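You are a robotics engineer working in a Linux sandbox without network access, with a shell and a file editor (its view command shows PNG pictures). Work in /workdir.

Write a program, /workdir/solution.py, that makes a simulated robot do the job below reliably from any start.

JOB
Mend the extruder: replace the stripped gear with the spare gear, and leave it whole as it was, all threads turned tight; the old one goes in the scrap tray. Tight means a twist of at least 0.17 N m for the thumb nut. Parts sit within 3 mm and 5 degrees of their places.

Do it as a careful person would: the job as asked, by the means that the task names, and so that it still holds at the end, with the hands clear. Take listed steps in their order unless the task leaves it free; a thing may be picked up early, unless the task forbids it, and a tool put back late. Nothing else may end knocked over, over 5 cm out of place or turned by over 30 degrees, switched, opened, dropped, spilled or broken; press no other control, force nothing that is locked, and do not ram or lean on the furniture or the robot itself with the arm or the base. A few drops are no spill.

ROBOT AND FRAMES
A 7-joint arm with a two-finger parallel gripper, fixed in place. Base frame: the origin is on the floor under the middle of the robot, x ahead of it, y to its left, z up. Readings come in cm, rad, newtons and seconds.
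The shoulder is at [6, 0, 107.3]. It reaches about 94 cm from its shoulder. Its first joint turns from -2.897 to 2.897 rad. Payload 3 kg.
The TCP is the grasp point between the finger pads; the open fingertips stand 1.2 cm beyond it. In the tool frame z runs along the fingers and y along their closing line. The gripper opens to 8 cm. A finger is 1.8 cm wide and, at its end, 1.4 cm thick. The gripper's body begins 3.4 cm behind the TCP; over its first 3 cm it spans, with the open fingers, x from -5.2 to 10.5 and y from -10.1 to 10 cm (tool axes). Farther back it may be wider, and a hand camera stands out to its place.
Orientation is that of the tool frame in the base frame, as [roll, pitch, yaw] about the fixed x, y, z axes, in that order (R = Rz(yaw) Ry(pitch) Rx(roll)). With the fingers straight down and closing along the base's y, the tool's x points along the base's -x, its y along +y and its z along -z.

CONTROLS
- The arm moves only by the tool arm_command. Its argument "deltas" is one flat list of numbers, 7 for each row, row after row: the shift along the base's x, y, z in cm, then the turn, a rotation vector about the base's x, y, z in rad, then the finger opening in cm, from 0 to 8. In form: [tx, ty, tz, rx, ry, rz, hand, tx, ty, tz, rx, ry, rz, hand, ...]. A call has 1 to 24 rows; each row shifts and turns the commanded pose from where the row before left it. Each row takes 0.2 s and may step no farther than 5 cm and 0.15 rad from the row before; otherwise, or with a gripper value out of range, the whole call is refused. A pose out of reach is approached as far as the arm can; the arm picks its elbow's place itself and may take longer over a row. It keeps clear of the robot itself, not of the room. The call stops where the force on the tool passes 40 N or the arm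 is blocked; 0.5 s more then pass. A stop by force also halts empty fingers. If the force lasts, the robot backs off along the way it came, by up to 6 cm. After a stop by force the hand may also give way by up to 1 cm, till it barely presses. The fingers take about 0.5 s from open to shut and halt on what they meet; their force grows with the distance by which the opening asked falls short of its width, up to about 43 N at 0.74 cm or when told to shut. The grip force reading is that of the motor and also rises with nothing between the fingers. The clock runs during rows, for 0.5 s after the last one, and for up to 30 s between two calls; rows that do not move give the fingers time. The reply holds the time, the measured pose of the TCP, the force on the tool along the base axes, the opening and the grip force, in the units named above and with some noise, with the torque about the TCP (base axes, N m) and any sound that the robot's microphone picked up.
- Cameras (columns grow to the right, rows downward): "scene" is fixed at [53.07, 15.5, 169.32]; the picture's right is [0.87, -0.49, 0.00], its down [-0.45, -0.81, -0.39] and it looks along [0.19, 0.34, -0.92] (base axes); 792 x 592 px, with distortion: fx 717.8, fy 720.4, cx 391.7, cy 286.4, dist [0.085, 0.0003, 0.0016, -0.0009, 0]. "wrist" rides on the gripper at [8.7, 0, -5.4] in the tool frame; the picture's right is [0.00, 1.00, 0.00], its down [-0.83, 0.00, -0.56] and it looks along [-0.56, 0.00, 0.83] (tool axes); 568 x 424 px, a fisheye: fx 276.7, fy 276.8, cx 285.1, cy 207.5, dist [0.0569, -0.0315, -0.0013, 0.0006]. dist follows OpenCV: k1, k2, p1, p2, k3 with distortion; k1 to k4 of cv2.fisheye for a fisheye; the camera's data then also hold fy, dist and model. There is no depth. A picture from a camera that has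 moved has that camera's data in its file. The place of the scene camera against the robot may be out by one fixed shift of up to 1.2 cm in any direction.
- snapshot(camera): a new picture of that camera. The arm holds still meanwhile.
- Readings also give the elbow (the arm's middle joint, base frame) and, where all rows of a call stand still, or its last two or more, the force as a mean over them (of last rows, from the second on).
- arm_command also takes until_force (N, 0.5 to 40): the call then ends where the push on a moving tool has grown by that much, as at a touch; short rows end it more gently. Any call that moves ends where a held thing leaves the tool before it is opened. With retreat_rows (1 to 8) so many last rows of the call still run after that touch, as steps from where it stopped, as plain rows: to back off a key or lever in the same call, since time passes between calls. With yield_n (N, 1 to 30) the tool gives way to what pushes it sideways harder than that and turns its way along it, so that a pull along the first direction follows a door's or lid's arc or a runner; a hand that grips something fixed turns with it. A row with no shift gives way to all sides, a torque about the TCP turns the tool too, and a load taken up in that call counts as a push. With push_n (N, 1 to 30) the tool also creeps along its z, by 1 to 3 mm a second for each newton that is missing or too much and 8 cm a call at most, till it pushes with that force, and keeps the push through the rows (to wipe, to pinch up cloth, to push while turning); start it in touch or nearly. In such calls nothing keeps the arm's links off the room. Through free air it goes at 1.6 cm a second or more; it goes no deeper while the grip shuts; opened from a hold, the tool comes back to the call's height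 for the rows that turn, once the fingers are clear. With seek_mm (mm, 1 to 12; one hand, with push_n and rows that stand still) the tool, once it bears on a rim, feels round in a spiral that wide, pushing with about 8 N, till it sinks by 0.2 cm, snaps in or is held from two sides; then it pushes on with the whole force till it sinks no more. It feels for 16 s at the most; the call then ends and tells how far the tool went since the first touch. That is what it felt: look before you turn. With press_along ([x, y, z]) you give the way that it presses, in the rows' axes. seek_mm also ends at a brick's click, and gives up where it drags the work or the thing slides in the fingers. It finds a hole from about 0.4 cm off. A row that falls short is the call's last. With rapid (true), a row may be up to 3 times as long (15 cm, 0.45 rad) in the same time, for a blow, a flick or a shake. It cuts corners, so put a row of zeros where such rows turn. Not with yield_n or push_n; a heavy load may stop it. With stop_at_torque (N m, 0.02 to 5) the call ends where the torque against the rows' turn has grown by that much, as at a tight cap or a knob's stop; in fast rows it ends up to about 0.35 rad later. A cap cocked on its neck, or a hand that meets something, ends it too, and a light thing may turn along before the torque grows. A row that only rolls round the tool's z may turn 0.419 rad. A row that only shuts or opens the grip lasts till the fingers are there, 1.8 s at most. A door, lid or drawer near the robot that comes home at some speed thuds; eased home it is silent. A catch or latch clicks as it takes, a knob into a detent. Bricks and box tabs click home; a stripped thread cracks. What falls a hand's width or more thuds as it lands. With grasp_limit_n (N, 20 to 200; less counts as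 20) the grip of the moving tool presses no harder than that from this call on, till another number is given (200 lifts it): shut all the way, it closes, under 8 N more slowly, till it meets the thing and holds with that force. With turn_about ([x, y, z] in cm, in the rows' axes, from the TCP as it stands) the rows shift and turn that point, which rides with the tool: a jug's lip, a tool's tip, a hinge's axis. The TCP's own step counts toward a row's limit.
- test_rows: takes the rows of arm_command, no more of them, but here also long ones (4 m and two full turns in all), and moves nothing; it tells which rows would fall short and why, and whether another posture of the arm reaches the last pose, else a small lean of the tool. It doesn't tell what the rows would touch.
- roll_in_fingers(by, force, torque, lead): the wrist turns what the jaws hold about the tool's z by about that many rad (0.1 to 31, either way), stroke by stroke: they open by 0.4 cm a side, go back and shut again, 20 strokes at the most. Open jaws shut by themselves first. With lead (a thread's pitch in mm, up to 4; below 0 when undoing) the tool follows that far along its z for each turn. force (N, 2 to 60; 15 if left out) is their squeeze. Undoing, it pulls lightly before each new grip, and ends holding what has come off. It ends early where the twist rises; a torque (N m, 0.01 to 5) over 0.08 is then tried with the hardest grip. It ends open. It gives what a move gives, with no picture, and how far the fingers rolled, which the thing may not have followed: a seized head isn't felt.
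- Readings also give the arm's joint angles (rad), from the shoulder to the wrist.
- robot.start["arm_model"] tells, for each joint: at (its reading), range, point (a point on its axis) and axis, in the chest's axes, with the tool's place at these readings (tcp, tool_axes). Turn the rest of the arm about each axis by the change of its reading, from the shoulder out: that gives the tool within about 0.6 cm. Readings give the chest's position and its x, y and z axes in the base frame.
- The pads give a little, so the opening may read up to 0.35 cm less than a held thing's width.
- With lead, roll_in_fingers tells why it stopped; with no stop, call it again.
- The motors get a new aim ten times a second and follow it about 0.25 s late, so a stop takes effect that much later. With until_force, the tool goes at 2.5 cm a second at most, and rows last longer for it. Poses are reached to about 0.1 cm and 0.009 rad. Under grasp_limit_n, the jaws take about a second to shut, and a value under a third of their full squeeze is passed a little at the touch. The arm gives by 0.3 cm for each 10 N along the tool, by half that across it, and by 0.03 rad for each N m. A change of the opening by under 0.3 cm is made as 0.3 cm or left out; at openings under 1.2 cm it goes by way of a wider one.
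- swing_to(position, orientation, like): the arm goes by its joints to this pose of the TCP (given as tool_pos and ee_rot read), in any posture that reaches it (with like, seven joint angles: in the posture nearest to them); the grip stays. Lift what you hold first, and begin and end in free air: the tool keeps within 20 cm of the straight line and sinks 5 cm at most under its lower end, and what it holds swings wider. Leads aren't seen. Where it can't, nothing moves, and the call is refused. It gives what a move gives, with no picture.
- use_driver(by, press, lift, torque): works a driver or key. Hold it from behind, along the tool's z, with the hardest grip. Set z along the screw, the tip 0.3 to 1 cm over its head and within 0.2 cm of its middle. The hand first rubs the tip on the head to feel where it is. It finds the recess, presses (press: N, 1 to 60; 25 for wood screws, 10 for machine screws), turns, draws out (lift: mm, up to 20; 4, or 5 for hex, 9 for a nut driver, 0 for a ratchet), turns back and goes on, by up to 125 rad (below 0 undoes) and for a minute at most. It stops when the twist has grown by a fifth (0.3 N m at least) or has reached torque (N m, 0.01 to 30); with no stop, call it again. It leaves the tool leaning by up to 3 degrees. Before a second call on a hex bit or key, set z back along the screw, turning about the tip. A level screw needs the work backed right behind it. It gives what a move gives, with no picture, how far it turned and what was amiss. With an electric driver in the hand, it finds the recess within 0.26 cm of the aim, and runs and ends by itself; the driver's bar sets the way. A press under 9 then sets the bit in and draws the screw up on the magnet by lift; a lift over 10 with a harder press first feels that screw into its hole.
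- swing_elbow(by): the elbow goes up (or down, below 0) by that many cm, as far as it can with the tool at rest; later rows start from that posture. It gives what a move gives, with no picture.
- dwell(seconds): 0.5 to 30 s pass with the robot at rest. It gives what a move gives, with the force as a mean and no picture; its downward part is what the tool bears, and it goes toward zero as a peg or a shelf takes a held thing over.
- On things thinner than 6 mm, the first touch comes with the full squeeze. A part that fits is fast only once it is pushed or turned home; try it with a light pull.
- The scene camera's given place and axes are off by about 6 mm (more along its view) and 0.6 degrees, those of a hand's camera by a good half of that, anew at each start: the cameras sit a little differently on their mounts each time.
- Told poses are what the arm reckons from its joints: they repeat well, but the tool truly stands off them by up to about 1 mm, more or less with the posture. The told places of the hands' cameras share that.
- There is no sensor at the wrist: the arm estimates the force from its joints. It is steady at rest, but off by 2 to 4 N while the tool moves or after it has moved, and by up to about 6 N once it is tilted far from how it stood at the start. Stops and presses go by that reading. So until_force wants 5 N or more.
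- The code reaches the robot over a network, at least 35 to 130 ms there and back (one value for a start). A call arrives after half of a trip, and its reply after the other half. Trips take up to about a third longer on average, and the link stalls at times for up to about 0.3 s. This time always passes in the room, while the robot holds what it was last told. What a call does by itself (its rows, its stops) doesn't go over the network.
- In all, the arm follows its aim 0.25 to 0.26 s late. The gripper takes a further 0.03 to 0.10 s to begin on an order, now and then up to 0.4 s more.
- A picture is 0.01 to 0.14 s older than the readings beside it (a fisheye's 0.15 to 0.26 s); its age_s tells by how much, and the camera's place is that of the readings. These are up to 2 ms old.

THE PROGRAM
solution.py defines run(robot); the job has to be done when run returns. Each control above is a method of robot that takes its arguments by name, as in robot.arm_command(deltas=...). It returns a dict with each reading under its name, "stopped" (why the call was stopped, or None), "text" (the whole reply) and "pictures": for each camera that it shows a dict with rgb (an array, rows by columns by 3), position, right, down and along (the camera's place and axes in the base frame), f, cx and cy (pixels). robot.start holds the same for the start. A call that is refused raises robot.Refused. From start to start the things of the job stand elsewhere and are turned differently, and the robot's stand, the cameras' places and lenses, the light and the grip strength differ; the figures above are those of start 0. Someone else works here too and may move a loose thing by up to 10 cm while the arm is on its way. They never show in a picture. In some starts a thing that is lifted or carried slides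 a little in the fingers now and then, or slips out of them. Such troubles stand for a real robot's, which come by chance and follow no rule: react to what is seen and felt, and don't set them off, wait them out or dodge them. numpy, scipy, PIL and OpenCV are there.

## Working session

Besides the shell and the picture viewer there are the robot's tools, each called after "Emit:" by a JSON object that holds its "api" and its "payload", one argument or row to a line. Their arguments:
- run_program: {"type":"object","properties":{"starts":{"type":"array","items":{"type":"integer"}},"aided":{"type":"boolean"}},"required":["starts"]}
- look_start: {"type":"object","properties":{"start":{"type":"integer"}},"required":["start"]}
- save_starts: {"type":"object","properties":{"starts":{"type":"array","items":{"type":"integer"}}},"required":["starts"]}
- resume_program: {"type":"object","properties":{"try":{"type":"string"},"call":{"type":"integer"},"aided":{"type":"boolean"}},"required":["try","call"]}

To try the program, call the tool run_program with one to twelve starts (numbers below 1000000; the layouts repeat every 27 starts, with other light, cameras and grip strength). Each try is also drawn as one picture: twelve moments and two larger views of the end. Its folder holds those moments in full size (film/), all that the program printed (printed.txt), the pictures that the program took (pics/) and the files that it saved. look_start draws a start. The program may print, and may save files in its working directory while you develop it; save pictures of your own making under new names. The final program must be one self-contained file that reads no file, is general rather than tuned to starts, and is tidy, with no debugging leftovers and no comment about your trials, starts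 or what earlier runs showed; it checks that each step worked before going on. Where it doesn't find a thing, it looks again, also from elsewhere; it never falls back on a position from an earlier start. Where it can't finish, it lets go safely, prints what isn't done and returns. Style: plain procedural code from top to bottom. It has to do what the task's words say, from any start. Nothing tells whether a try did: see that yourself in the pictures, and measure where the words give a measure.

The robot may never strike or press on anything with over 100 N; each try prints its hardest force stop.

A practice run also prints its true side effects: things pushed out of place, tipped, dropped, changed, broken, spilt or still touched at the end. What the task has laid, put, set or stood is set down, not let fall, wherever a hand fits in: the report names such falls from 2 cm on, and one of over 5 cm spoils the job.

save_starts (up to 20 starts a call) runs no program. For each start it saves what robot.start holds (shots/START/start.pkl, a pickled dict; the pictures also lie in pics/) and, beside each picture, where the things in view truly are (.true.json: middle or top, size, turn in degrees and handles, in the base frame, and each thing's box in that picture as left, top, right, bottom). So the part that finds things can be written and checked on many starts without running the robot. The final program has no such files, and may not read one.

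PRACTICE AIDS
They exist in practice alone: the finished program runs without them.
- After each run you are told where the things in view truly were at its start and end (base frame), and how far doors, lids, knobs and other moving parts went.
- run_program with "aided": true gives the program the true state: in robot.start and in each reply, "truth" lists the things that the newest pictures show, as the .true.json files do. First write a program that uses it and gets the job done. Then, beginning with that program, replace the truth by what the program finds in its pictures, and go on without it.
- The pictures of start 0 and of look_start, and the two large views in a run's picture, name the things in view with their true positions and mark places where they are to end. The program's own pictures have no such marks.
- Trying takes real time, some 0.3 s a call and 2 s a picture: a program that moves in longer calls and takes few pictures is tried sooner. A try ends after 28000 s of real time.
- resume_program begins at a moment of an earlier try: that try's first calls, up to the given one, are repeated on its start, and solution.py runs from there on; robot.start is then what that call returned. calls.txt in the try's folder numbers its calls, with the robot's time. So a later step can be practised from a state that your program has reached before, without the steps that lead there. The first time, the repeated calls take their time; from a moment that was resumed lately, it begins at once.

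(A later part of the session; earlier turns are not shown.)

Emit:
{"api": "run_program", "payload": {
  "starts": [55,57,60,61,62,64,65,66,69,70,73,76],
  "aided": true
}}

```text
start 55: the program ran to its end; ended at 842 s after 413 calls; force stops 0; side effects: none; picture: runs/014_start55/film.png
truly, at the start (base frame, cm): extruder stand middle [50.6, 49.6, 81.5], turned -23.0 degrees; motor pinion middle [47.1, 51.1, 82.5], turned -23.0 degrees; spare gear middle [62.1, 24.0, 77.0], turned 65.0 degrees; drive gear middle [53.0, 48.6, 82.8], turned -23.0 degrees; gear cover middle [50.6, 49.6, 85.5], turned -23.0 degrees; thumb nut middle [44.8, 52.2, 86.6], turned -23.0 degrees; thumb nut middle [56.5, 47.1, 86.6], turned -23.0 degrees; stripped gear middle [49.9, 49.9, 82.6], turned -23.0 degrees; scrap tray top [32.5, 59.4, 76.4], turned -45.0 degrees; scrap tray middle [32.5, 59.4, 77.2], turned -45.0 degrees
truly, at the end (base frame, cm): 
truly, parts that move: kitchen scale tare button slides from 0 (shut) to 2 (open) mm: -0 at the start, -0 to -0 on the way, -0 at the end; bed down button slides from 0 (shut) to 2 (open) mm: -0 at the start, -0 to -0 on the way, -0 at the end; motors free button slides from 0 (shut) to 2 (open) mm: -0 at the start, -0 to -0 on the way, -0 at the end; bed up button slides from 0 (shut) to 2 (open) mm: -0 at the start, -0 to -0 on the way, -0 at the end; fan dial turns from -60 (shut) to 60 (open) degrees: -60 at the start, -60 to -60 on the way, -60 at the end; stop button slides from 0 (shut) to 2 (open) mm: -0 at the start, -0 to -0 on the way, -0 at the end; file dial turns from -30 (shut) to 30 (open) degrees: -30 at the start, -30 to -30 on the way, -30 at the end; home button slides from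 0 (shut) to 2 (open) mm: -0 at the start, -0 to -0 on the way, -0 at the end
DROP first nut top from [-6.4  0. ] z 91.0 to [-3.1  0.1] z [85.9, 87.3] tilt 180 moved 3.3
stand grab 2.26 [47.94 51.   87.39]
DROP second nut top from [ 6.4 -0.1] z 91.0 to [ 6.3 -0.1] z [85.9, 87.3] tilt 0 moved 0.0
stand grab 2.26 [56.37 47.13 87.43]
DROP cover side from [14.8 -3.9] z 91.0 to [-0.   0.1] z [85.1, 85.9] tilt 0 moved 15.3
stand grab 0.46 [50.6  49.61 86.32]
ERR cover the arm was stopped: stopped in row 2: the held thing left the tool; the commanded pose is now the measured one
DROP spacer side [48.69 65.42 90.94] unseen
DROP bearing top [52.79 48.17 90.99] unseen
DROP drive gear side from [11.8 -3.9] z 91.0 to [2.5 0.4] z [81.6, 84.1] tilt 0 moved 10.3
stand grab 0.78 [52.9  48.44 83.81]
ERR drive gear something is in the hand's way
ERR stripped gear the extruder does not stay in its place
DROP spare gear side from [-0.8 -0. ] z 91.1 to [-13.6   7.2] z [76.0, 78.0] tilt 0 moved 14.7
real 1626 cpu 99 sim 842 calls 414

start 57: the program ran to its end; ended at 818 s after 431 calls; force stops 0; side effects: none; picture: runs/014_start57/film.png
truly, at the start (base frame, cm): extruder stand middle [39.4, 67.9, 81.5], turned -38.0 degrees; motor pinion middle [36.4, 70.3, 82.5], turned -38.0 degrees; spare gear middle [51.9, 41.7, 77.0], turned -159.0 degrees; drive gear middle [41.3, 66.3, 82.8], turned -38.0 degrees; gear cover middle [39.4, 67.9, 85.5], turned -38.0 degrees; thumb nut middle [34.3, 71.9, 86.6], turned -38.0 degrees; thumb nut middle [44.4, 63.9, 86.6], turned -38.0 degrees; stripped gear middle [38.7, 68.4, 82.6], turned -38.0 degrees; scrap tray top [28.6, 57.4, 76.4], turned -160.0 degrees; scrap tray middle [28.6, 57.4, 77.2], turned -160.0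 degrees
truly, at the end (base frame, cm): 
truly, parts that move: bed up button slides from 0 (shut) to 2 (open) mm: -0 at the start, -0 to -0 on the way, -0 at the end; bed down button slides from 0 (shut) to 2 (open) mm: -0 at the start, -0 to -0 on the way, -0 at the end; motors free button slides from 0 (shut) to 2 (open) mm: -0 at the start, -0 to -0 on the way, -0 at the end; stop button slides from 0 (shut) to 2 (open) mm: -0 at the start, -0 to -0 on the way, -0 at the end; fan dial turns from -60 (shut) to 60 (open) degrees: -60 at the start, -60 to -60 on the way, -60 at the end; file dial turns from -30 (shut) to 30 (open) degrees: -30 at the start, -30 to -30 on the way, -30 at the end; home button slides from 0 (shut) to 2 (open) mm: -0 at the start, -0 to -0 on the way, -0 at the end; kitchen scale tare button slides from 0 (shut) to 2 (open) mm: -0 at the start, -0 to -0 on the way, -0 at the end
DROP first nut side from [-15.2  -8.3] z 91.0 to [-16.7  -6.1] z [76.0, 77.4] tilt 180 moved 2.6
DROP second nut down from [26.3 -0.9] z 90.7 to [26.4 -0.9] z [76.0, 77.4] tilt 0 moved 0.1
DROP cover side from [14.1 -4.1] z 90.9 to [  9.9 -11.3] z [76.0, 76.8] tilt 180 moved 8.3
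DROP spacer side from [-12.6  -9.3] z 91.0 to [-11.7  -8.6] z [76.0, 77.4] tilt 0 moved 1.1
DROP bearing side from [ 8.9 -4.6] z 91.0 to [ 7.2 -5.8] z [75.9, 78.1] tilt 147 moved 2.1
DROP drive gear side from [13.4 -0.8] z 91.0 to [4.6 0.9] z [81.3, 88.6] tilt 115 moved 9.0
stand grab 4.88 [43.48 65.87 85.78]
DROP stripped gear down from [17.5 -8.5] z 80.4 to [-0.6  0. ] z [81.6, 83.6] tilt 0 moved 20.0
stand grab 0.48 [38.87 68.33 83.36]
ERR stripped gear something is in the hand's way
ERR spare gear the spare gear was not found
DROP spacer side from [-4.1 -2.6] z 91.0 to [-11.7  -8.6] z [76.0, 77.4] tilt 0 moved 9.6
ERR second nut the hand cannot get at the second nut
real 1367 cpu 60 sim 818 calls 432

start 60: the program crashed; ended at 534 s after 258 calls; force stops 0; side effects: none; picture: runs/014_start60/film.png
truly, at the start (base frame, cm): extruder stand middle [51.7, 47.9, 81.5], turned 9.0 degrees; motor pinion middle [47.9, 47.3, 82.5], turned 9.0 degrees; spare gear middle [65.7, 39.7, 77.0], turned -110.0 degrees; drive gear middle [54.2, 48.3, 82.8], turned 9.0 degrees; gear cover middle [51.7, 47.9, 85.5], turned 9.0 degrees; thumb nut middle [45.3, 46.9, 86.6], turned 9.0 degrees; thumb nut middle [58.0, 48.9, 86.6], turned 9.0 degrees; stripped gear middle [50.9, 47.8, 82.6], turned 9.0 degrees; scrap tray top [32.5, 59.4, 76.4], turned -45.0 degrees; scrap tray middle [32.5, 59.4, 77.2], turned -45.0 degrees; orange filament spool middle [24.0, 73.5, 79.1], turned -30.0 degrees
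truly, at the end (base frame, cm): extruder stand middle [51.7, 47.9, 81.5], turned 10.0 degrees; motor pinion middle [48.0, 47.3, 82.5], turned 10.0 degrees; spare gear middle [65.7, 39.7, 77.0], turned -110.0 degrees; drive gear middle [54.2, 48.4, 82.8], turned 10.0 degrees; gear cover middle [51.7, 47.9, 85.5], turned 10.0 degrees; thumb nut middle [38.3, 53.9, 76.7], turned -78.0 degrees; thumb nut middle [63.9, 30.9, 76.7], turned 153.0 degrees; stripped gear middle [50.9, 47.8, 82.6], turned 10.0 degrees; scrap tray top [32.5, 59.4, 76.4], turned -45.0 degrees; tangled failed print middle [69.6, 47.1, 76.7], turned -45.0 degrees; bed up button middle [76.9, 49.2, 81.2], slid to -0.0 (shut 0.0, open 0.2); bed down button middle [79.1, 47.0, 81.2], slid to -0.0 (shut 0.0, open 0.2); home button middle [80.2, 52.5, 81.2], slid to -0.0 (shut 0.0, open 0.2); motors free button middle [81.4, 44.8, 81.2], slid to -0.0 (shut 0.0, open 0.2); heat button middle [82.4, 50.3, 81.2], slid to -0.0 (shut 0.0, open 0.2); scrap tray middle [32.5, 59.4, 77.2], turned -45.0 degrees
truly, parts that move: kitchen scale tare button slides from 0 (shut) to 2 (open) mm: -0 at the start, -0 to -0 on the way, -0 at the end; fan dial turns from -60 (shut) to 60 (open) degrees: -60 at the start, -60 to -60 on the way, -60 at the end; motors free button slides from 0 (shut) to 2 (open) mm: -0 at the start, -0 to -0 on the way, -0 at the end; bed down button slides from 0 (shut) to 2 (open) mm: -0 at the start, -0 to -0 on the way, -0 at the end; stop button slides from 0 (shut) to 2 (open) mm: -0 at the start, -0 to -0 on the way, -0 at the end; bed up button slides from 0 (shut) to 2 (open) mm: -0 at the start, -0 to -0 on the way, -0 at the end; file dial turns from -30 (shut) to 30 (open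) degrees: -30 at the start, -30 to -30 on the way, -30 at the end; home button slides from 0 (shut) to 2 (open) mm: -0 at the start, -0 to -0 on the way, -0 at the end
DROP first nut down from [-12.2   8. ] z 81.7 to [-12.2   8.1] z [76.0, 77.4] tilt 0 moved 0.1
DROP second nut top from [ 6.4 -0. ] z 91.0 to [6.4 0. ] z [86.5, 87.9] tilt 0 moved 0.1
stand grab 2.27 [58.07 48.9  87.99]
ERR cover the cover slipped from the fingers
ERR spacer the stand was not found
real 1159 cpu 70 sim 534 calls 259
Traceback (most recent call last):
  File "solution.py", line 1262, in run
    _run(Proxy(robot))
    ~~~~^^^^^^^^^^^^^^
  File "solution.py", line 1182, in run
    take_off(name); place, heading = plan_parking(name, state['hold'], 0.0)
    ~~~~~~~~^^^^^^
  File "solution.py", line 1236, in _w
    r = f(*a, **k); after(r, *a, **k); return r
  File "solution.py", line 977, in take_off
    over_seat(name, hold)
    ~~~~~~~~~^^^^^^^^^^^^
  File "solution.py", line 893, in over_seat
    place = np.array([*seat_of(name)[:2], CARRY])
                       ~~~~~~~^^^^^^
  File "solution.py", line 292, in seat_of
    x, y, _, yaw = state["at"]["stand"]
                   ~~~~~~~~~~~^^^^^^^^^
KeyError: 'stand'

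start 61: the program ran to its end; ended at 1005 s after 516 calls; force stops 0; side effects: none; picture: runs/014_start61/film.png
truly, at the start (base frame, cm): extruder stand middle [52.6, 41.2, 81.5], turned -28.0 degrees; motor pinion middle [49.2, 42.9, 82.5], turned -28.0 degrees; spare gear middle [68.7, 37.6, 77.0], turned 31.0 degrees; drive gear middle [54.8, 40.0, 82.8], turned -28.0 degrees; gear cover middle [52.6, 41.2, 85.5], turned -28.0 degrees; thumb nut middle [46.9, 44.2, 86.6], turned -28.0 degrees; thumb nut middle [58.2, 38.2, 86.6], turned -28.0 degrees; stripped gear middle [51.9, 41.5, 82.6], turned -28.0 degrees; scrap tray top [39.6, 52.3, 76.4], turned -45.0 degrees; scrap tray middle [39.6, 52.3, 77.2], turned -45.0 degrees
truly, at the end (base frame, cm): extruder stand middle [61.1, 35.3, 82.3], turned -28.0 degrees; motor pinion middle [57.6, 36.9, 83.3], turned -28.0 degrees; spare gear middle [69.4, 38.0, 77.0], turned 30.0 degrees; drive gear middle [63.2, 33.8, 83.6], turned -29.0 degrees; gear cover middle [60.7, 34.5, 86.2], turned -28.0 degrees; thumb nut middle [57.7, 42.9, 79.4], turned 68.0 degrees; thumb nut middle [66.2, 31.2, 87.8], turned 62.0 degrees; stripped gear middle [60.3, 35.4, 83.4], turned -27.0 degrees; scrap tray top [39.6, 52.3, 76.4], turned -45.0 degrees; scrap tray middle [39.6, 52.3, 77.2], turned -45.0 degrees; tangled failed print middle [76.7, 40.0, 76.7], turned -45.0 degrees; bed up button middle [84.0, 42.1, 81.2], slid to -0.0 (shut 0.0, open 0.2); bed down button middle [86.2, 39.9, 81.2], slid to -0.0 (shut 0.0, open 0.2); extruder leaflet middle [72.9, 69.4, 89.3], turned -44.0 degrees; home button middle [87.3, 45.4, 81.2], slid to -0.0 (shut 0.0, open 0.2); motors free button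 middle [88.5, 37.7, 81.2], slid to -0.0 (shut 0.0, open 0.2)
truly, parts that move: kitchen scale tare button slides from 0 (shut) to 2 (open) mm: -0 at the start, -0 to -0 on the way, -0 at the end; bed up button slides from 0 (shut) to 2 (open) mm: -0 at the start, -0 to -0 on the way, -0 at the end; bed down button slides from 0 (shut) to 2 (open) mm: -0 at the start, -0 to -0 on the way, -0 at the end; motors free button slides from 0 (shut) to 2 (open) mm: -0 at the start, -0 to -0 on the way, -0 at the end; stop button slides from 0 (shut) to 2 (open) mm: -0 at the start, -0 to -0 on the way, -0 at the end; fan dial turns from -60 (shut) to 60 (open) degrees: -60 at the start, -60 to -60 on the way, -60 at the end; file dial turns from -30 (shut) to 30 (open) degrees: -30 at the start, -30 to -30 on the way, -30 at the end; home button slides from 0 (shut) to 2 (open) mm: -0 at the start, -0 to -0 on the way, -0 at the end
DROP first nut down from [ 3.9 12.4] z 88.7 to [ 3.9 12.4] z [76.0, 77.4] tilt 0 moved 0.1
DROP second nut side from [22.9  0.1] z 91.0 to [16.7 -2.3] z [86.8, 88.7] tilt 12 moved 6.6
ERR cover the extruder does not stay in its place
ERR spacer the extruder does not stay in its place
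ERR bearing the extruder does not stay in its place
ERR drive gear the extruder does not stay in its place
ERR stripped gear the extruder does not stay in its place
ERR spare gear the spare gear was not found
DROP first nut top from [-6.4  0.1] z 90.1 to [-6.6  4.9] z [78.4, 80.3] tilt 12 moved 4.8
real 1566 cpu 184 sim 1005 calls 517

start 62: the program ran to its end; ended at 786 s after 404 calls; force stops 0; side effects: fd spacer on the floor; picture: runs/014_start62/film.png
truly, at the start (base frame, cm): extruder stand middle [61.1, 52.4, 81.5], turned -69.0 degrees; motor pinion middle [59.7, 55.9, 82.5], turned -69.0 degrees; spare gear middle [71.6, 38.1, 77.0], turned -30.0 degrees; drive gear middle [62.0, 50.0, 82.8], turned -69.0 degrees; gear cover middle [61.1, 52.4, 85.5], turned -69.0 degrees; thumb nut middle [58.8, 58.3, 86.6], turned -69.0 degrees; thumb nut middle [63.3, 46.4, 86.6], turned -69.0 degrees; stripped gear middle [60.8, 53.1, 82.6], turned -69.0 degrees; scrap tray top [39.6, 59.4, 76.4], turned -45.0 degrees; scrap tray middle [39.6, 59.4, 77.2], turned -45.0 degrees
truly, at the end (base frame, cm): 
truly, parts that move: kitchen scale tare button slides from 0 (shut) to 2 (open) mm: -0 at the start, -0 to -0 on the way, -0 at the end; bed down button slides from 0 (shut) to 2 (open) mm: -0 at the start, -0 to -0 on the way, -0 at the end; bed up button slides from 0 (shut) to 2 (open) mm: -0 at the start, -0 to -0 on the way, -0 at the end; motors free button slides from 0 (shut) to 2 (open) mm: -0 at the start, -0 to -0 on the way, -0 at the end; fan dial turns from -60 (shut) to 60 (open) degrees: -60 at the start, -60 to -60 on the way, -60 at the end; stop button slides from 0 (shut) to 2 (open) mm: -0 at the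 start, -0 to -0 on the way, -0 at the end; file dial turns from -30 (shut) to 30 (open) degrees: -30 at the start, -30 to -30 on the way, -30 at the end; home button slides from 0 (shut) to 2 (open) mm: -0 at the start, -0 to -0 on the way, -0 at the end
DROP first nut down from [-13.7  -7.9] z 86.4 to [-10.6  -1.3] z [76.0, 77.4] tilt 0 moved 7.3
DROP second nut side from [19.3  0.1] z 91.0 to [10.9 -0. ] z [76.0, 77.4] tilt 0 moved 8.4
DROP cover side from [-0.2 -7.9] z 91.0 to [-0.4 -7.5] z [76.0, 76.8] tilt 0 moved 0.5
DROP spacer side [52.92 57.61 91.07] unseen
DROP bearing side from [ 1.1 -6.9] z 91.0 to [ 2.5 -0.1] z [89.7, 90.6] tilt 0 moved 7.0
stand grab 0.0 [61.75 49.98 90.87]
DROP drive gear top from [2.6 0.1] z 91.0 to [ 2.5 -0.1] z [81.6, 84.1] tilt 0 moved 0.1
stand grab 6.98 [61.85 50.   83.65]
DROP stripped gear top from [-0.8 -0. ] z 91.1 to [-0.8  0. ] z [81.6, 83.6] tilt 0 moved 0.0
stand grab 2.02 [60.7  53.13 83.78]
DROP spare gear down from [17.3  4.9] z 86.6 to [17.1  4.9] z [76.0, 78.0] tilt 0 moved 0.2
ERR cover the hand cannot get at the cover
ERR second nut the hand cannot get at the second nut
ERR first nut the hand cannot get at the first nut
real 1423 cpu 57 sim 786 calls 405

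start 64: the program ran to its end; ended at 702 s after 376 calls; force stops 0; side effects: fd worn was dropped, not set down; picture: runs/014_start64/film.png
truly, at the start (base frame, cm): extruder stand middle [59.5, 50.8, 81.5], turned -77.0 degrees; motor pinion middle [58.6, 54.5, 82.5], turned -77.0 degrees; spare gear middle [52.4, 29.4, 77.0], turned 162.0 degrees; drive gear middle [60.1, 48.4, 82.8], turned -77.0 degrees; gear cover middle [59.5, 50.8, 85.5], turned -77.0 degrees; thumb nut middle [58.0, 57.1, 86.6], turned -77.0 degrees; thumb nut middle [60.9, 44.6, 86.6], turned -77.0 degrees; stripped gear middle [59.3, 51.6, 82.6], turned -77.0 degrees; scrap tray top [44.3, 47.2, 76.4], turned -128.0 degrees; fan dial middle [68.6, 12.4, 81.8], turned to -60.0 degrees (shut -60.0, open 60.0); file dial middle [68.6, 8.8, 81.8], turned to -30.0 degrees (shut -30.0, open 30.0); stop button middle [69.2, 16.0, 81.2], slid to -0.0 (shut 0.0, open 0.2); motors free button middle [69.2, 19.1, 81.2], slid to -0.0 (shut 0.0, open 0.2); bed down button middle [69.2, 22.3, 81.2], slid to -0.0 (shut 0.0, open 0.2); bed up button middle [69.2, 25.4, 81.2], slid to -0.0 (shut 0.0, open 0.2); tangled failed print middle [62.5, 29.0, 76.7], turned -90.0 degrees
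truly, at the end (base frame, cm): extruder stand middle [59.3, 50.6, 81.5], turned -78.0 degrees; motor pinion middle [58.6, 54.4, 82.5], turned -81.0 degrees; spare gear middle [59.2, 51.4, 82.6], turned -76.0 degrees; drive gear middle [49.4, 35.9, 77.2], turned -94.0 degrees; axle spacer middle [43.8, 58.0, 76.7], turned -59.0 degrees; thrust bearing middle [50.5, 57.4, 76.4], turned -84.0 degrees; gear cover middle [46.6, 52.5, 76.4], turned -40.0 degrees; thumb nut middle [44.1, 34.8, 76.7], turned -16.0 degrees; thumb nut middle [57.8, 35.7, 76.7], turned 162.0 degrees; stripped gear middle [49.1, 54.8, 77.0], turned -118.0 degrees; scrap tray top [43.9, 47.0, 76.4], turned -130.0 degrees; scrap tray middle [43.9, 47.0, 77.2], turned -130.0 degrees; extruder leaflet middle [79.2, 51.8, 89.3], turned -88.0 degrees; tangled failed print middle [62.5, 29.0, 76.7], turned -90.0 degrees; bed up button middle [69.2, 25.4, 81.2], slid to -0.0 (shut 0.0, open 0.2); home button middle [73.8, 25.4, 81.2], slid to -0.0 (shut 0.0, open 0.2)
truly, parts that move: fan dial turns from -60 (shut) to 60 (open) degrees: -60 at the start, -60 to -60 on the way, -60 at the end; file dial turns from -30 (shut) to 30 (open) degrees: -30 at the start, -30 to -30 on the way, -30 at the end; stop button slides from 0 (shut) to 2 (open) mm: -0 at the start, -0 to -0 on the way, -0 at the end; motors free button slides from 0 (shut) to 2 (open) mm: -0 at the start, -0 to -0 on the way, -0 at the end; bed down button slides from 0 (shut) to 2 (open) mm: -0 at the start, -0 to -0 on the way, -0 at the end; bed up button slides from 0 (shut) to 2 (open) mm: -0 at the start, -0 to -0 on the way, -0 at the end; home button slides from 0 (shut) to 2 (open) mm: -0 at the start, -0 to -0 on the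 way, -0 at the end; heat button slides from 0 (shut) to 2 (open) mm: -0 at the start, -0 to -0 on the way, -0 at the end
DROP first nut side from [ 13.9 -18.2] z 91.0 to [-6.3  0.1] z [89.4, 90.9] tilt 0 moved 27.3
stand grab 0.02 [58.02 57.09 90.88]
DROP second nut top from [ 6.4 -0.1] z 91.0 to [6.6 0. ] z [85.9, 87.3] tilt 0 moved 0.2
stand grab 2.28 [60.88 44.62 87.42]
DROP cover side from [-11.1  -9. ] z 90.9 to [0. 0.] z [85.1, 85.9] tilt 0 moved 14.3
stand grab 0.47 [59.39 50.87 86.31]
ERR cover the arm was stopped: stopped in row 2: the held thing left the tool; the commanded pose is now the measured one
DROP spacer side [45.78 59.42 91.  ] unseen
DROP bearing side [45.38 63.12 90.93] unseen
DROP drive gear top from [2.5 0. ] z 91.0 to [2.5 0.7] z [81.6, 84.1] tilt 0 moved 0.7
stand grab 5.04 [59.77 48.47 83.73]
DROP stripped gear side from [-11.4  -7.6] z 91.0 to [-6.1 -9.1] z [76.0, 78.0] tilt 180 moved 5.5
DROP spare gear top from [-0.8  0.1] z 91.0 to [-0.7  0.1] z [81.6, 83.6] tilt 0 moved 0.1
real 1315 cpu 61 sim 702 calls 377

start 65: the program crashed; ended at 721 s after 373 calls; force stops 0; side effects: none; picture: runs/014_start65/film.png
truly, at the start (base frame, cm): extruder stand middle [52.2, 60.9, 81.5], turned -35.0 degrees; motor pinion middle [49.0, 63.1, 82.5], turned -35.0 degrees; spare gear middle [64.1, 50.7, 77.0], turned -36.0 degrees; drive gear middle [54.2, 59.5, 82.8], turned -35.0 degrees; gear cover middle [52.2, 60.9, 85.5], turned -35.0 degrees; thumb nut middle [46.9, 64.6, 86.6], turned -35.0 degrees; thumb nut middle [57.4, 57.2, 86.6], turned -35.0 degrees; stripped gear middle [51.5, 61.4, 82.6], turned -35.0 degrees; scrap tray top [36.1, 70.0, 76.4], turned -45.0 degrees
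truly, at the end (base frame, cm): extruder stand middle [55.7, 47.5, 82.5], turned -73.0 degrees; motor pinion middle [54.6, 51.2, 83.5], turned -74.0 degrees; spare gear middle [64.2, 50.7, 77.0], turned -35.0 degrees; drive gear middle [56.1, 42.4, 85.7], turned -67.0 degrees; axle spacer middle [55.4, 48.3, 85.3], turned -81.0 degrees; thrust bearing middle [64.2, 42.3, 76.4], turned -60.0 degrees; gear cover middle [51.9, 53.1, 76.4], turned -40.0 degrees; thumb nut middle [43.8, 59.2, 77.2], turned -36.0 degrees; stripped gear middle [55.4, 48.3, 83.6], turned -74.0 degrees; scrap tray top [36.1, 70.0, 76.4], turned -45.0 degrees; tangled failed print middle [73.2, 57.6, 76.7], turned -45.0 degrees; bed up button middle [80.5, 59.8, 81.2], slid to -0.0 (shut 0.0, open 0.2); bed down button middle [82.7, 57.6, 81.2], slid to -0.0 (shut 0.0, open 0.2); motors free button middle [84.9, 55.4, 81.2], slid to -0.0 (shut 0.0, open 0.2); stop button middle [87.2, 53.1, 81.2], slid to -0.0 (shut 0.0, open 0.2); home button middle [83.7, 63.1, 81.2], slid to -0.0 (shut 0.0, open 0.2)
truly, parts that move: bed down button slides from 0 (shut) to 2 (open) mm: -0 at the start, -0 to -0 on the way, -0 at the end; motors free button slides from 0 (shut) to 2 (open) mm: -0 at the start, -0 to -0 on the way, -0 at the end; bed up button slides from 0 (shut) to 2 (open) mm: -0 at the start, -0 to -0 on the way, -0 at the end; fan dial turns from -60 (shut) to 60 (open) degrees: -60 at the start, -60 to -60 on the way, -60 at the end; stop button slides from 0 (shut) to 2 (open) mm: -0 at the start, -0 to -0 on the way, -0 at the end; file dial turns from -30 (shut) to 30 (open) degrees: -30 at the start, -30 to -30 on the way, -30 at the end; home button slides from 0 (shut) to 2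 (open) mm: -0 at the start, -0 to -0 on the way, -0 at the end; kitchen scale tare button slides from 0 (shut) to 2 (open) mm: -0 at the start, -0 to -0 on the way, -0 at the end
DROP first nut side from [-3.7 -7.1] z 91.0 to [-4.4 -6.3] z [75.6, 78.8] tilt 90 moved 1.0
DROP second nut side from [24.2 -8. ] z 90.9 to [ 6.3 -0.1] z [89.4, 90.8] tilt 0 moved 19.6
stand grab 0.0 [57.22 57.31 90.88]
DROP cover side from [ 10.8 -12. ] z 91.0 to [-0.  0.] z [85.1, 85.9] tilt 0 moved 16.1
stand grab 0.48 [52.14 60.98 86.27]
ERR cover the arm was stopped: stopped in row 2: the held thing left the tool; the commanded pose is now the measured one
DROP spacer top [51.48 61.23 90.98] unseen
DROP bearing down [64.21 42.3  80.17] unseen
DROP drive gear side from [ 7.3 -5.1] z 91.0 to [2.5 0.2] z [81.6, 84.1] tilt 0 moved 7.2
stand grab 1.7 [54.24 59.38 83.99]
ERR drive gear something is in the hand's way
ERR stripped gear the stand was not found
real 1427 cpu 79 sim 721 calls 374
Traceback (most recent call last):
  File "solution.py", line 1262, in run
    _run(Proxy(robot))
    ~~~~^^^^^^^^^^^^^^
  File "solution.py", line 1189, in run
    pick_up(name); t = drop(name, seat_of(name), seat_heading(name, state['hold']), rng, True)
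    ~~~~~~~^^^^^^
  File "solution.py", line 1236, in _w
    r = f(*a, **k); after(r, *a, **k); return r
  File "solution.py", line 990, in pick_up
    plan = plan_grip(name)
  File "solution.py", line 684, in plan_grip
    if within_reach(place, heading, lean) and abs(wrist_turn(seat_heading(name, hold), seat_of(name))) < 2.7:
                                                             ~~~~~~~~~~~~^^^^^^^^^^^^
  File "solution.py", line 672, in seat_heading
    stand = state["at"]["stand"]
            ~~~~~~~~~~~^^^^^^^^^
KeyError: 'stand'

start 66: the program crashed; ended at 410 s after 176 calls; force stops 0; side effects: none; picture: runs/014_start66/film.png
truly, at the start (base frame, cm): extruder stand middle [64.9, 47.8, 81.5], turned -43.0 degrees; motor pinion middle [62.1, 50.4, 82.5], turned -43.0 degrees; spare gear middle [55.0, 39.9, 77.0], turned -168.0 degrees; drive gear middle [66.8, 46.1, 82.8], turned -43.0 degrees; gear cover middle [64.9, 47.8, 85.5], turned -43.0 degrees; thumb nut middle [60.2, 52.2, 86.6], turned -43.0 degrees; thumb nut middle [69.6, 43.4, 86.6], turned -43.0 degrees; stripped gear middle [64.3, 48.3, 82.6], turned -43.0 degrees; scrap tray top [43.1, 55.9, 76.4], turned -45.0 degrees
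truly, at the end (base frame, cm): extruder stand middle [64.9, 47.8, 81.5], turned -43.0 degrees; motor pinion middle [62.1, 50.4, 82.5], turned -43.0 degrees; spare gear middle [55.0, 39.9, 77.0], turned -168.0 degrees; drive gear middle [66.8, 46.1, 82.8], turned -43.0 degrees; gear cover middle [64.9, 47.8, 85.5], turned -43.0 degrees; thumb nut middle [60.2, 52.2, 86.6], turned -43.0 degrees; thumb nut middle [69.6, 43.4, 86.6], turned -43.0 degrees; stripped gear middle [64.3, 48.3, 82.6], turned -43.0 degrees; scrap tray top [43.1, 55.9, 76.4], turned -45.0 degrees; tangled failed print middle [80.3, 43.5, 76.7], turned -45.0 degrees; scrap tray middle [43.1, 55.9, 77.2], turned -45.0 degrees; extruder leaflet middle [74.0, 70.8, 89.3], turned -46.0 degrees; bed up button middle [87.5, 45.7, 81.2], slid to -0.0 (shut 0.0, open 0.2); bed down button middle [89.8, 43.5, 81.2], slid to -0.0 (shut 0.0, open 0.2); home button middle [90.8, 48.9, 81.2], slid to -0.0 (shut 0.0, open 0.2); motors free button middle [92.0, 41.2, 81.2], slid to -0.0 (shut 0.0, open 0.2)
truly, parts that move: kitchen scale tare button slides from 0 (shut) to 2 (open) mm: -0 at the start, -0 to -0 on the way, -0 at the end; bed down button slides from 0 (shut) to 2 (open) mm: -0 at the start, -0 to -0 on the way, -0 at the end; bed up button slides from 0 (shut) to 2 (open) mm: -0 at the start, -0 to -0 on the way, -0 at the end; motors free button slides from 0 (shut) to 2 (open) mm: -0 at the start, -0 to -0 on the way, -0 at the end; fan dial turns from -60 (shut) to 60 (open) degrees: -60 at the start, -60 to -60 on the way, -60 at the end; stop button slides from 0 (shut) to 2 (open) mm: -0 at the start, -0 to -0 on the way, -0 at the end; file dial turns from -30 (shut) to 30 (open)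 degrees: -30 at the start, -30 to -30 on the way, -30 at the end; home button slides from 0 (shut) to 2 (open) mm: -0 at the start, -0 to -0 on the way, -0 at the end
real 745 cpu 194 sim 410 calls 177
Traceback (most recent call last):
  File "solution.py", line 1262, in run
    _run(Proxy(robot))
    ~~~~^^^^^^^^^^^^^^
  File "solution.py", line 1178, in run
    begin(robot); get_to_know_bench(); rng = np.random.default_rng(int(abs(state['mount'][0]) * 1e6))
                  ~~~~~~~~~~~~~~~~~^^
  File "solution.py", line 815, in get_to_know_bench
    raise Trouble("the extruder was not found")
<run_path>.Trouble: the extruder was not found

start 69: the program ran to its end; ended at 703 s after 371 calls; force stops 0; side effects: fd worn was dropped, not set down; picture: runs/014_start69/film.png
truly, at the start (base frame, cm): extruder stand middle [41.1, 64.8, 81.5], turned -46.0 degrees; motor pinion middle [38.4, 67.6, 82.5], turned -46.0 degrees; spare gear middle [52.6, 34.4, 77.0], turned 121.0 degrees; drive gear middle [42.9, 63.0, 82.8], turned -46.0 degrees; axle spacer middle [40.5, 65.4, 84.3], turned -46.0 degrees; thrust bearing middle [42.9, 63.0, 84.5], turned -46.0 degrees; gear cover middle [41.1, 64.8, 85.5], turned -46.0 degrees; thumb nut middle [36.6, 69.4, 86.6], turned -46.0 degrees; thumb nut middle [45.6, 60.3, 86.6], turned -46.0 degrees; stripped gear middle [40.5, 65.4, 82.6], turned -46.0 degrees; scrap tray top [32.9, 46.6, 76.4], turned 44.0 degrees
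truly, at the end (base frame, cm): extruder stand middle [41.1, 64.7, 81.5], turned -45.0 degrees; motor pinion middle [38.4, 67.4, 82.5], turned -45.0 degrees; spare gear middle [49.1, 53.6, 77.0], turned 164.0 degrees; drive gear middle [32.8, 44.0, 77.6], turned -69.0 degrees; axle spacer middle [33.8, 59.5, 76.6], turned -170.0 degrees; thrust bearing middle [61.1, 26.9, 77.1], turned 125.0 degrees; gear cover middle [25.1, 61.7, 76.4], turned -15.0 degrees; thumb nut middle [35.7, 55.9, 76.7], turned -49.0 degrees; thumb nut middle [42.4, 43.4, 76.7], turned 23.0 degrees; stripped gear middle [36.2, 51.7, 77.4], turned 61.0 degrees; scrap tray top [32.6, 46.2, 76.4], turned 44.0 degrees; scrap tray middle [32.6, 46.2, 77.2], turned 44.0 degrees; tangled failed print middle [59.0, 50.6, 76.7], turned -45.0 degrees; extruder leaflet middle [55.3, 78.8, 89.3], turned -55.0 degrees; bed up button middle [66.3, 52.8, 81.2], slid to -0.0 (shut 0.0, open 0.2); orange filament spool middle [13.4, 77.1, 79.1], turned -30.0 degrees
truly, parts that move: bed up button slides from 0 (shut) to 2 (open) mm: -0 at the start, -0 to -0 on the way, -0 at the end; kitchen scale tare button slides from 0 (shut) to 2 (open) mm: -0 at the start, -0 to -0 on the way, -0 at the end; bed down button slides from 0 (shut) to 2 (open) mm: -0 at the start, -0 to -0 on the way, -0 at the end; motors free button slides from 0 (shut) to 2 (open) mm: -0 at the start, -0 to -0 on the way, -0 at the end; stop button slides from 0 (shut) to 2 (open) mm: -0 at the start, -0 to -0 on the way, -0 at the end; fan dial turns from -60 (shut) to 60 (open) degrees: -60 at the start, -60 to -60 on the way, -60 at the end; home button slides from 0 (shut) to 2 (open) mm: -0 at the start, -0 to -0 on the way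, -0 at the end; heat button slides from 0 (shut) to 2 (open) mm: -0 at the start, -0 to -0 on the way, -0 at the end
DROP first nut side from [  3.6 -11.2] z 91.0 to [  2.7 -10. ] z [76.0, 77.4] tilt 0 moved 1.5
DROP second nut down from [ 16.3 -14. ] z 89.4 to [ 16.3 -14. ] z [76.0, 77.4] tilt 0 moved 0.1
DROP cover side from [-5.4 -8.2] z 91.0 to [ 0. -0.] z [85.1, 85.9] tilt 0 moved 9.8
stand grab 2.94 [41.13 64.72 86.29]
DROP spacer side from [ -1.4 -17.7] z 91.0 to [-1.4 -8.9] z [75.7, 77.6] tilt 90 moved 8.8
DROP bearing side from [ 5.8 -4.4] z 90.9 to [ 41.  -12.5] z [75.6, 78.6] tilt 90 moved 36.1
DROP drive gear side from [12.1 -2.8] z 91.0 to [  8.9 -20.4] z [75.6, 80.6] tilt 156 moved 17.8
DROP stripped gear side from [12.8 -3.4] z 91.0 to [  5.8 -12.6] z [74.9, 80.0] tilt 138 moved 11.5
DROP spare gear side from [ 5.4 -0.8] z 91.0 to [13.5 -2.1] z [76.0, 78.0] tilt 0 moved 8.2
ERR second nut the second nut is not where it was
ERR first nut the hand cannot get at the first nut
real 1246 cpu 55 sim 703 calls 372

start 70: the program ran to its end; ended at 782 s after 421 calls; force stops 0; side effects: fd worn was dropped, not set down; picture: runs/014_start70/film.png
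truly, at the start (base frame, cm): extruder stand middle [60.0, 38.4, 81.5], turned -34.0 degrees; motor pinion middle [56.9, 40.5, 82.5], turned -34.0 degrees; spare gear middle [44.5, 26.7, 77.0], turned -10.0 degrees; drive gear middle [62.1, 37.0, 82.8], turned -34.0 degrees; gear cover middle [60.0, 38.4, 85.5], turned -34.0 degrees; thumb nut middle [54.7, 41.9, 86.6], turned -34.0 degrees; thumb nut middle [65.4, 34.8, 86.6], turned -34.0 degrees; stripped gear middle [59.4, 38.8, 82.6], turned -34.0 degrees; scrap tray top [66.2, 16.4, 76.4], turned 36.0 degrees; orange filament spool middle [34.6, 48.8, 79.1], turned -30.0 degrees
truly, at the end (base frame, cm): extruder stand middle [59.9, 38.3, 81.5], turned -33.0 degrees; motor pinion middle [56.7, 40.4, 82.5], turned -33.0 degrees; spare gear middle [54.6, 36.6, 77.9], turned 82.0 degrees; drive gear middle [74.9, 24.9, 77.2], turned -132.0 degrees; axle spacer middle [51.1, 35.3, 76.7], turned -47.0 degrees; thrust bearing middle [61.0, 24.8, 76.4], turned -75.0 degrees; gear cover middle [54.0, 30.5, 78.0], turned -66.0 degrees; thumb nut middle [48.5, 32.9, 76.7], turned -52.0 degrees; thumb nut middle [67.1, 30.0, 76.7], turned -146.0 degrees; stripped gear middle [52.0, 31.4, 77.3], turned -84.0 degrees; scrap tray top [66.2, 16.4, 76.4], turned 36.0 degrees; scrap tray middle [66.2, 16.4, 77.2], turned 36.0 degrees; tangled failed print middle [80.2, 22.3, 76.7], turned -45.0 degrees; extruder leaflet middle [75.8, 50.4, 89.3], turned -48.0 degrees; bed up button middle [87.5, 24.5, 81.2], slid to -0.0 (shut 0.0, open 0.2); bed down button middle [89.8, 22.3, 81.2], slid to -0.0 (shut 0.0, open 0.2)
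truly, parts that move: kitchen scale tare button slides from 0 (shut) to 2 (open) mm: -0 at the start, -0 to -0 on the way, -0 at the end; bed up button slides from 0 (shut) to 2 (open) mm: -0 at the start, -0 to -0 on the way, -0 at the end; bed down button slides from 0 (shut) to 2 (open) mm: -0 at the start, -0 to -0 on the way, -0 at the end; motors free button slides from 0 (shut) to 2 (open) mm: -0 at the start, -0 to -0 on the way, -0 at the end; home button slides from 0 (shut) to 2 (open) mm: -0 at the start, -0 to -0 on the way, -0 at the end; stop button slides from 0 (shut) to 2 (open) mm: -0 at the start, -0 to -0 on the way, -0 at the end; heat button slides from 0 (shut) to 2 (open) mm: -0 at the start, -0 to -0 on the way, -0 at the end
DROP first nut top from [-6.4 -0.1] z 91.0 to [-6.5 -0.1] z [86.5, 87.9] tilt 0 moved 0.1
stand grab 2.31 [54.62 41.89 88.03]
DROP second nut side from [13.3 -5. ] z 91.0 to [10.6 -3. ] z [76.0, 77.4] tilt 0 moved 3.4
DROP cover down from [  3.5 -14.4] z 80.1 to [  3.3 -14.6] z [76.0, 76.8] tilt 0 moved 0.2
DROP spacer side from [-11.3 -13. ] z 91.0 to [-5.8 -6.6] z [76.0, 77.4] tilt 0 moved 8.3
DROP bearing top from [ 2.6 -0. ] z 91.0 to [2.5 0. ] z [84.1, 85.0] tilt 0 moved 0.1
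stand grab 2.11 [62.01 36.96 85.27]
DROP drive gear side from [16.9 -4.7] z 91.0 to [19.9 -3. ] z [76.0, 78.5] tilt 180 moved 3.5
DROP stripped gear side from [-8.9 -8.2] z 91.0 to [-2.3 -7.5] z [76.0, 78.0] tilt 180 moved 6.6
DROP spare gear side from [-2.2 -4.3] z 91.0 to [-2.7 -4.1] z [76.6, 80.5] tilt 18 moved 0.6
ERR spacer the hand cannot get at the spacer
DROP cover side from [-0.1  0. ] z 91.0 to [-0.7 -9.7] z [76.0, 80.1] tilt 158 moved 9.8
ERR second nut the hand cannot get at the second nut
real 1312 cpu 60 sim 782 calls 422

start 73: the program crashed; ended at 774 s after 393 calls; force stops 0; side effects: none; picture: runs/014_start73/film.png
truly, at the start (base frame, cm): extruder stand middle [55.0, 53.4, 81.5], turned -46.0 degrees; motor pinion middle [52.3, 56.2, 82.5], turned -46.0 degrees; spare gear middle [66.8, 31.5, 77.0], turned 72.0 degrees; drive gear middle [56.7, 51.6, 82.8], turned -46.0 degrees; gear cover middle [55.0, 53.4, 85.5], turned -46.0 degrees; thumb nut middle [50.5, 58.0, 86.6], turned -46.0 degrees; thumb nut middle [59.4, 48.8, 86.6], turned -46.0 degrees; stripped gear middle [54.4, 54.0, 82.6], turned -46.0 degrees; scrap tray top [32.5, 59.4, 76.4], turned -45.0 degrees
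truly, at the end (base frame, cm): 
truly, parts that move: kitchen scale tare button slides from 0 (shut) to 2 (open) mm: -0 at the start, -0 to -0 on the way, -0 at the end; bed down button slides from 0 (shut) to 2 (open) mm: -0 at the start, -0 to -0 on the way, -0 at the end; motors free button slides from 0 (shut) to 2 (open) mm: -0 at the start, -0 to -0 on the way, -0 at the end; fan dial turns from -60 (shut) to 60 (open) degrees: -60 at the start, -60 to -60 on the way, -60 at the end; bed up button slides from 0 (shut) to 2 (open) mm: -0 at the start, -0 to -0 on the way, -0 at the end; stop button slides from 0 (shut) to 2 (open) mm: -0 at the start, -0 to -0 on the way, -0 at the end; file dial turns from -30 (shut) to 30 (open) degrees: -30 at the start, -30 to -30 on the way, -30 at the end; home button slides from 0 (shut) to 2 (open) mm: -0 at the start, -0 to -0 on the way, -0 at the end
DROP first nut side from [-7.7 -0.5] z 90.9 to [-6.4 -0.1] z [86.5, 87.9] tilt 0 moved 1.4
stand grab 2.28 [50.37 58.03 88.05]
DROP second nut down from [21.2  0.6] z 84.1 to [21.3  0.5] z [76.0, 77.4] tilt 0 moved 0.1
DROP cover side from [ 10.6 -12. ] z 91.0 to [ 7.8 -9. ] z [76.0, 76.8] tilt 0 moved 4.2
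DROP spacer side from [  4.4 -13.2] z 91.0 to [  3.7 -10.9] z [76.0, 77.4] tilt 0 moved 2.4
DROP bearing side from [14.9 -4.5] z 91.0 to [2.6 0. ] z [89.7, 90.6] tilt 0 moved 13.1
stand grab 0.0 [56.72 51.61 90.9 ]
DROP drive gear side from [-3.6 -9.5] z 90.9 to [ 2.6 -0. ] z [81.6, 84.1] tilt 0 moved 11.3
stand grab 0.78 [56.6  51.64 83.71]
ERR drive gear something is in the hand's way
ERR stripped gear the stand was not found
real 1356 cpu 85 sim 774 calls 394
Traceback (most recent call last):
  File "solution.py", line 1262, in run
    _run(Proxy(robot))
    ~~~~^^^^^^^^^^^^^^
  File "solution.py", line 1189, in run
    pick_up(name); t = drop(name, seat_of(name), seat_heading(name, state['hold']), rng, True)
    ~~~~~~~^^^^^^
  File "solution.py", line 1236, in _w
    r = f(*a, **k); after(r, *a, **k); return r
  File "solution.py", line 990, in pick_up
    plan = plan_grip(name)
  File "solution.py", line 684, in plan_grip
    if within_reach(place, heading, lean) and abs(wrist_turn(seat_heading(name, hold), seat_of(name))) < 2.7:
                                                             ~~~~~~~~~~~~^^^^^^^^^^^^
  File "solution.py", line 672, in seat_heading
    stand = state["at"]["stand"]
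            ~~~~~~~~~~~^^^^^^^^^
KeyError: 'stand'

start 76: the program ran to its end; ended at 892 s after 452 calls; force stops 0; side effects: fd gear on the floor; fd worn was dropped, not set down; picture: runs/014_start76/film.png
truly, at the start (base frame, cm): extruder stand middle [32.5, 64.8, 81.5], turned -2.0 degrees; motor pinion middle [28.7, 64.9, 82.5], turned -2.0 degrees; spare gear middle [54.1, 52.9, 77.0], turned 135.0 degrees; drive gear middle [35.0, 64.7, 82.8], turned -2.0 degrees; gear cover middle [32.5, 64.8, 85.5], turned -2.0 degrees; thumb nut middle [26.1, 65.0, 86.6], turned -2.0 degrees; thumb nut middle [38.9, 64.5, 86.6], turned -2.0 degrees; stripped gear middle [31.7, 64.8, 82.6], turned -2.0 degrees; scrap tray top [16.0, 55.0, 76.4], turned 0.0 degrees; orange filament spool middle [0.0, 59.0, 79.1], turned 15.0 degrees; scrap tray middle [16.0, 55.0, 77.2], turned 0.0 degrees; kitchen scale tare button middle [1.5, 76.4, 77.9], slid to -0.0 (shut 0.0, open 0.2)
truly, at the end (base frame, cm): extruder stand middle [32.7, 64.7, 81.5], turned -2.0 degrees; motor pinion middle [28.9, 64.9, 82.5], turned 26.0 degrees; drive gear middle [48.2, 60.6, 77.2], turned -10.0 degrees; axle spacer middle [15.2, 73.5, 76.6], turned -94.0 degrees; thrust bearing middle [36.7, 56.0, 76.4], turned -57.0 degrees; gear cover middle [28.6, 50.7, 76.4], turned -120.0 degrees; thumb nut middle [15.4, 61.2, 77.2], turned 68.0 degrees; thumb nut middle [49.6, 50.8, 76.7], turned -1.0 degrees; stripped gear middle [22.5, 74.4, 77.0], turned -82.0 degrees; scrap tray top [16.0, 55.0, 76.4], turned 0.0 degrees; scrap tray middle [16.0, 55.0, 77.2], turned 0.0 degrees; orange filament spool middle [0.0, 59.0, 79.1], turned 15.0 degrees; kitchen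 scale tare button middle [1.5, 76.4, 77.9], slid to -0.0 (shut 0.0, open 0.2); extruder leaflet middle [27.5, 91.0, 89.3], turned 0.0 degrees; kitchen scale middle [-4.0, 85.0, 76.9], turned 0.0 degrees; tangled failed print middle [51.0, 72.5, 76.7], turned 0.0 degrees
truly, parts that move: kitchen scale tare button slides from 0 (shut) to 2 (open) mm: -0 at the start, -0 to -0 on the way, -0 at the end; bed up button slides from 0 (shut) to 2 (open) mm: -0 at the start, -0 to -0 on the way, -0 at the end; bed down button slides from 0 (shut) to 2 (open) mm: -0 at the start, -0 to -0 on the way, -0 at the end; motors free button slides from 0 (shut) to 2 (open) mm: -0 at the start, -0 to -0 on the way, -0 at the end; stop button slides from 0 (shut) to 2 (open) mm: -0 at the start, -0 to -0 on the way, -0 at the end; home button slides from 0 (shut) to 2 (open) mm: -0 at the start, -0 to -0 on the way, -0 at the end; heat button slides from 0 (shut) to 2 (open) mm: -0 at the start, -0 to -0 on the way, -0 at the end; fan dial turns from -60 (shut) to 60 (open) degrees: -60 at the start, -60 to -60 on the way, -60 at the end
DROP first nut side from [-11.7   4.4] z 90.9 to [-12.1   2. ] z [76.0, 77.4] tilt 0 moved 2.4
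DROP second nut down from [  8.8 -10.9] z 80.1 to [  8.8 -10.8] z [76.0, 77.4] tilt 0 moved 0.1
DROP cover side from [-0.6 -2.7] z 91.0 to [-0.  0.] z [85.1, 85.9] tilt 0 moved 2.7
stand grab 2.96 [32.53 64.75 86.26]
DROP spacer side from [-15.2   8.4] z 91.0 to [-17.7   8.1] z [75.7, 77.6] tilt 90 moved 2.5
DROP bearing side from [  4.4 -10.7] z 91.0 to [ 4.5 -8.5] z [76.0, 76.9] tilt 0 moved 2.2
DROP drive gear side from [12.3 -2.5] z 91.0 to [2.6 0.1] z [81.6, 84.1] tilt 0 moved 10.1
stand grab 5.03 [35.1  64.63 83.74]
DROP stripped gear side from [-12.1   9.6] z 91.1 to [-10.6   9.3] z [76.0, 78.0] tilt 0 moved 1.5
DROP spare gear side from [-0.7 -0. ] z 91.0 to [ -7.4 -26.3] z [63.2, 69.7] tilt 80 moved 27.1
ERR stripped gear the hand cannot get at the stripped gear
ERR bearing the hand cannot get at the bearing
DROP second nut down from [ 17.5 -13.3] z 83.2 to [  8.5 -10.7] z [76.0, 77.4] tilt 0 moved 9.3
DROP first nut side from [-6.3 -0. ] z 91.0 to [-12.3   2. ] z [76.0, 77.4] tilt 0 moved 6.3
real 1472 cpu 61 sim 892 calls 453
```

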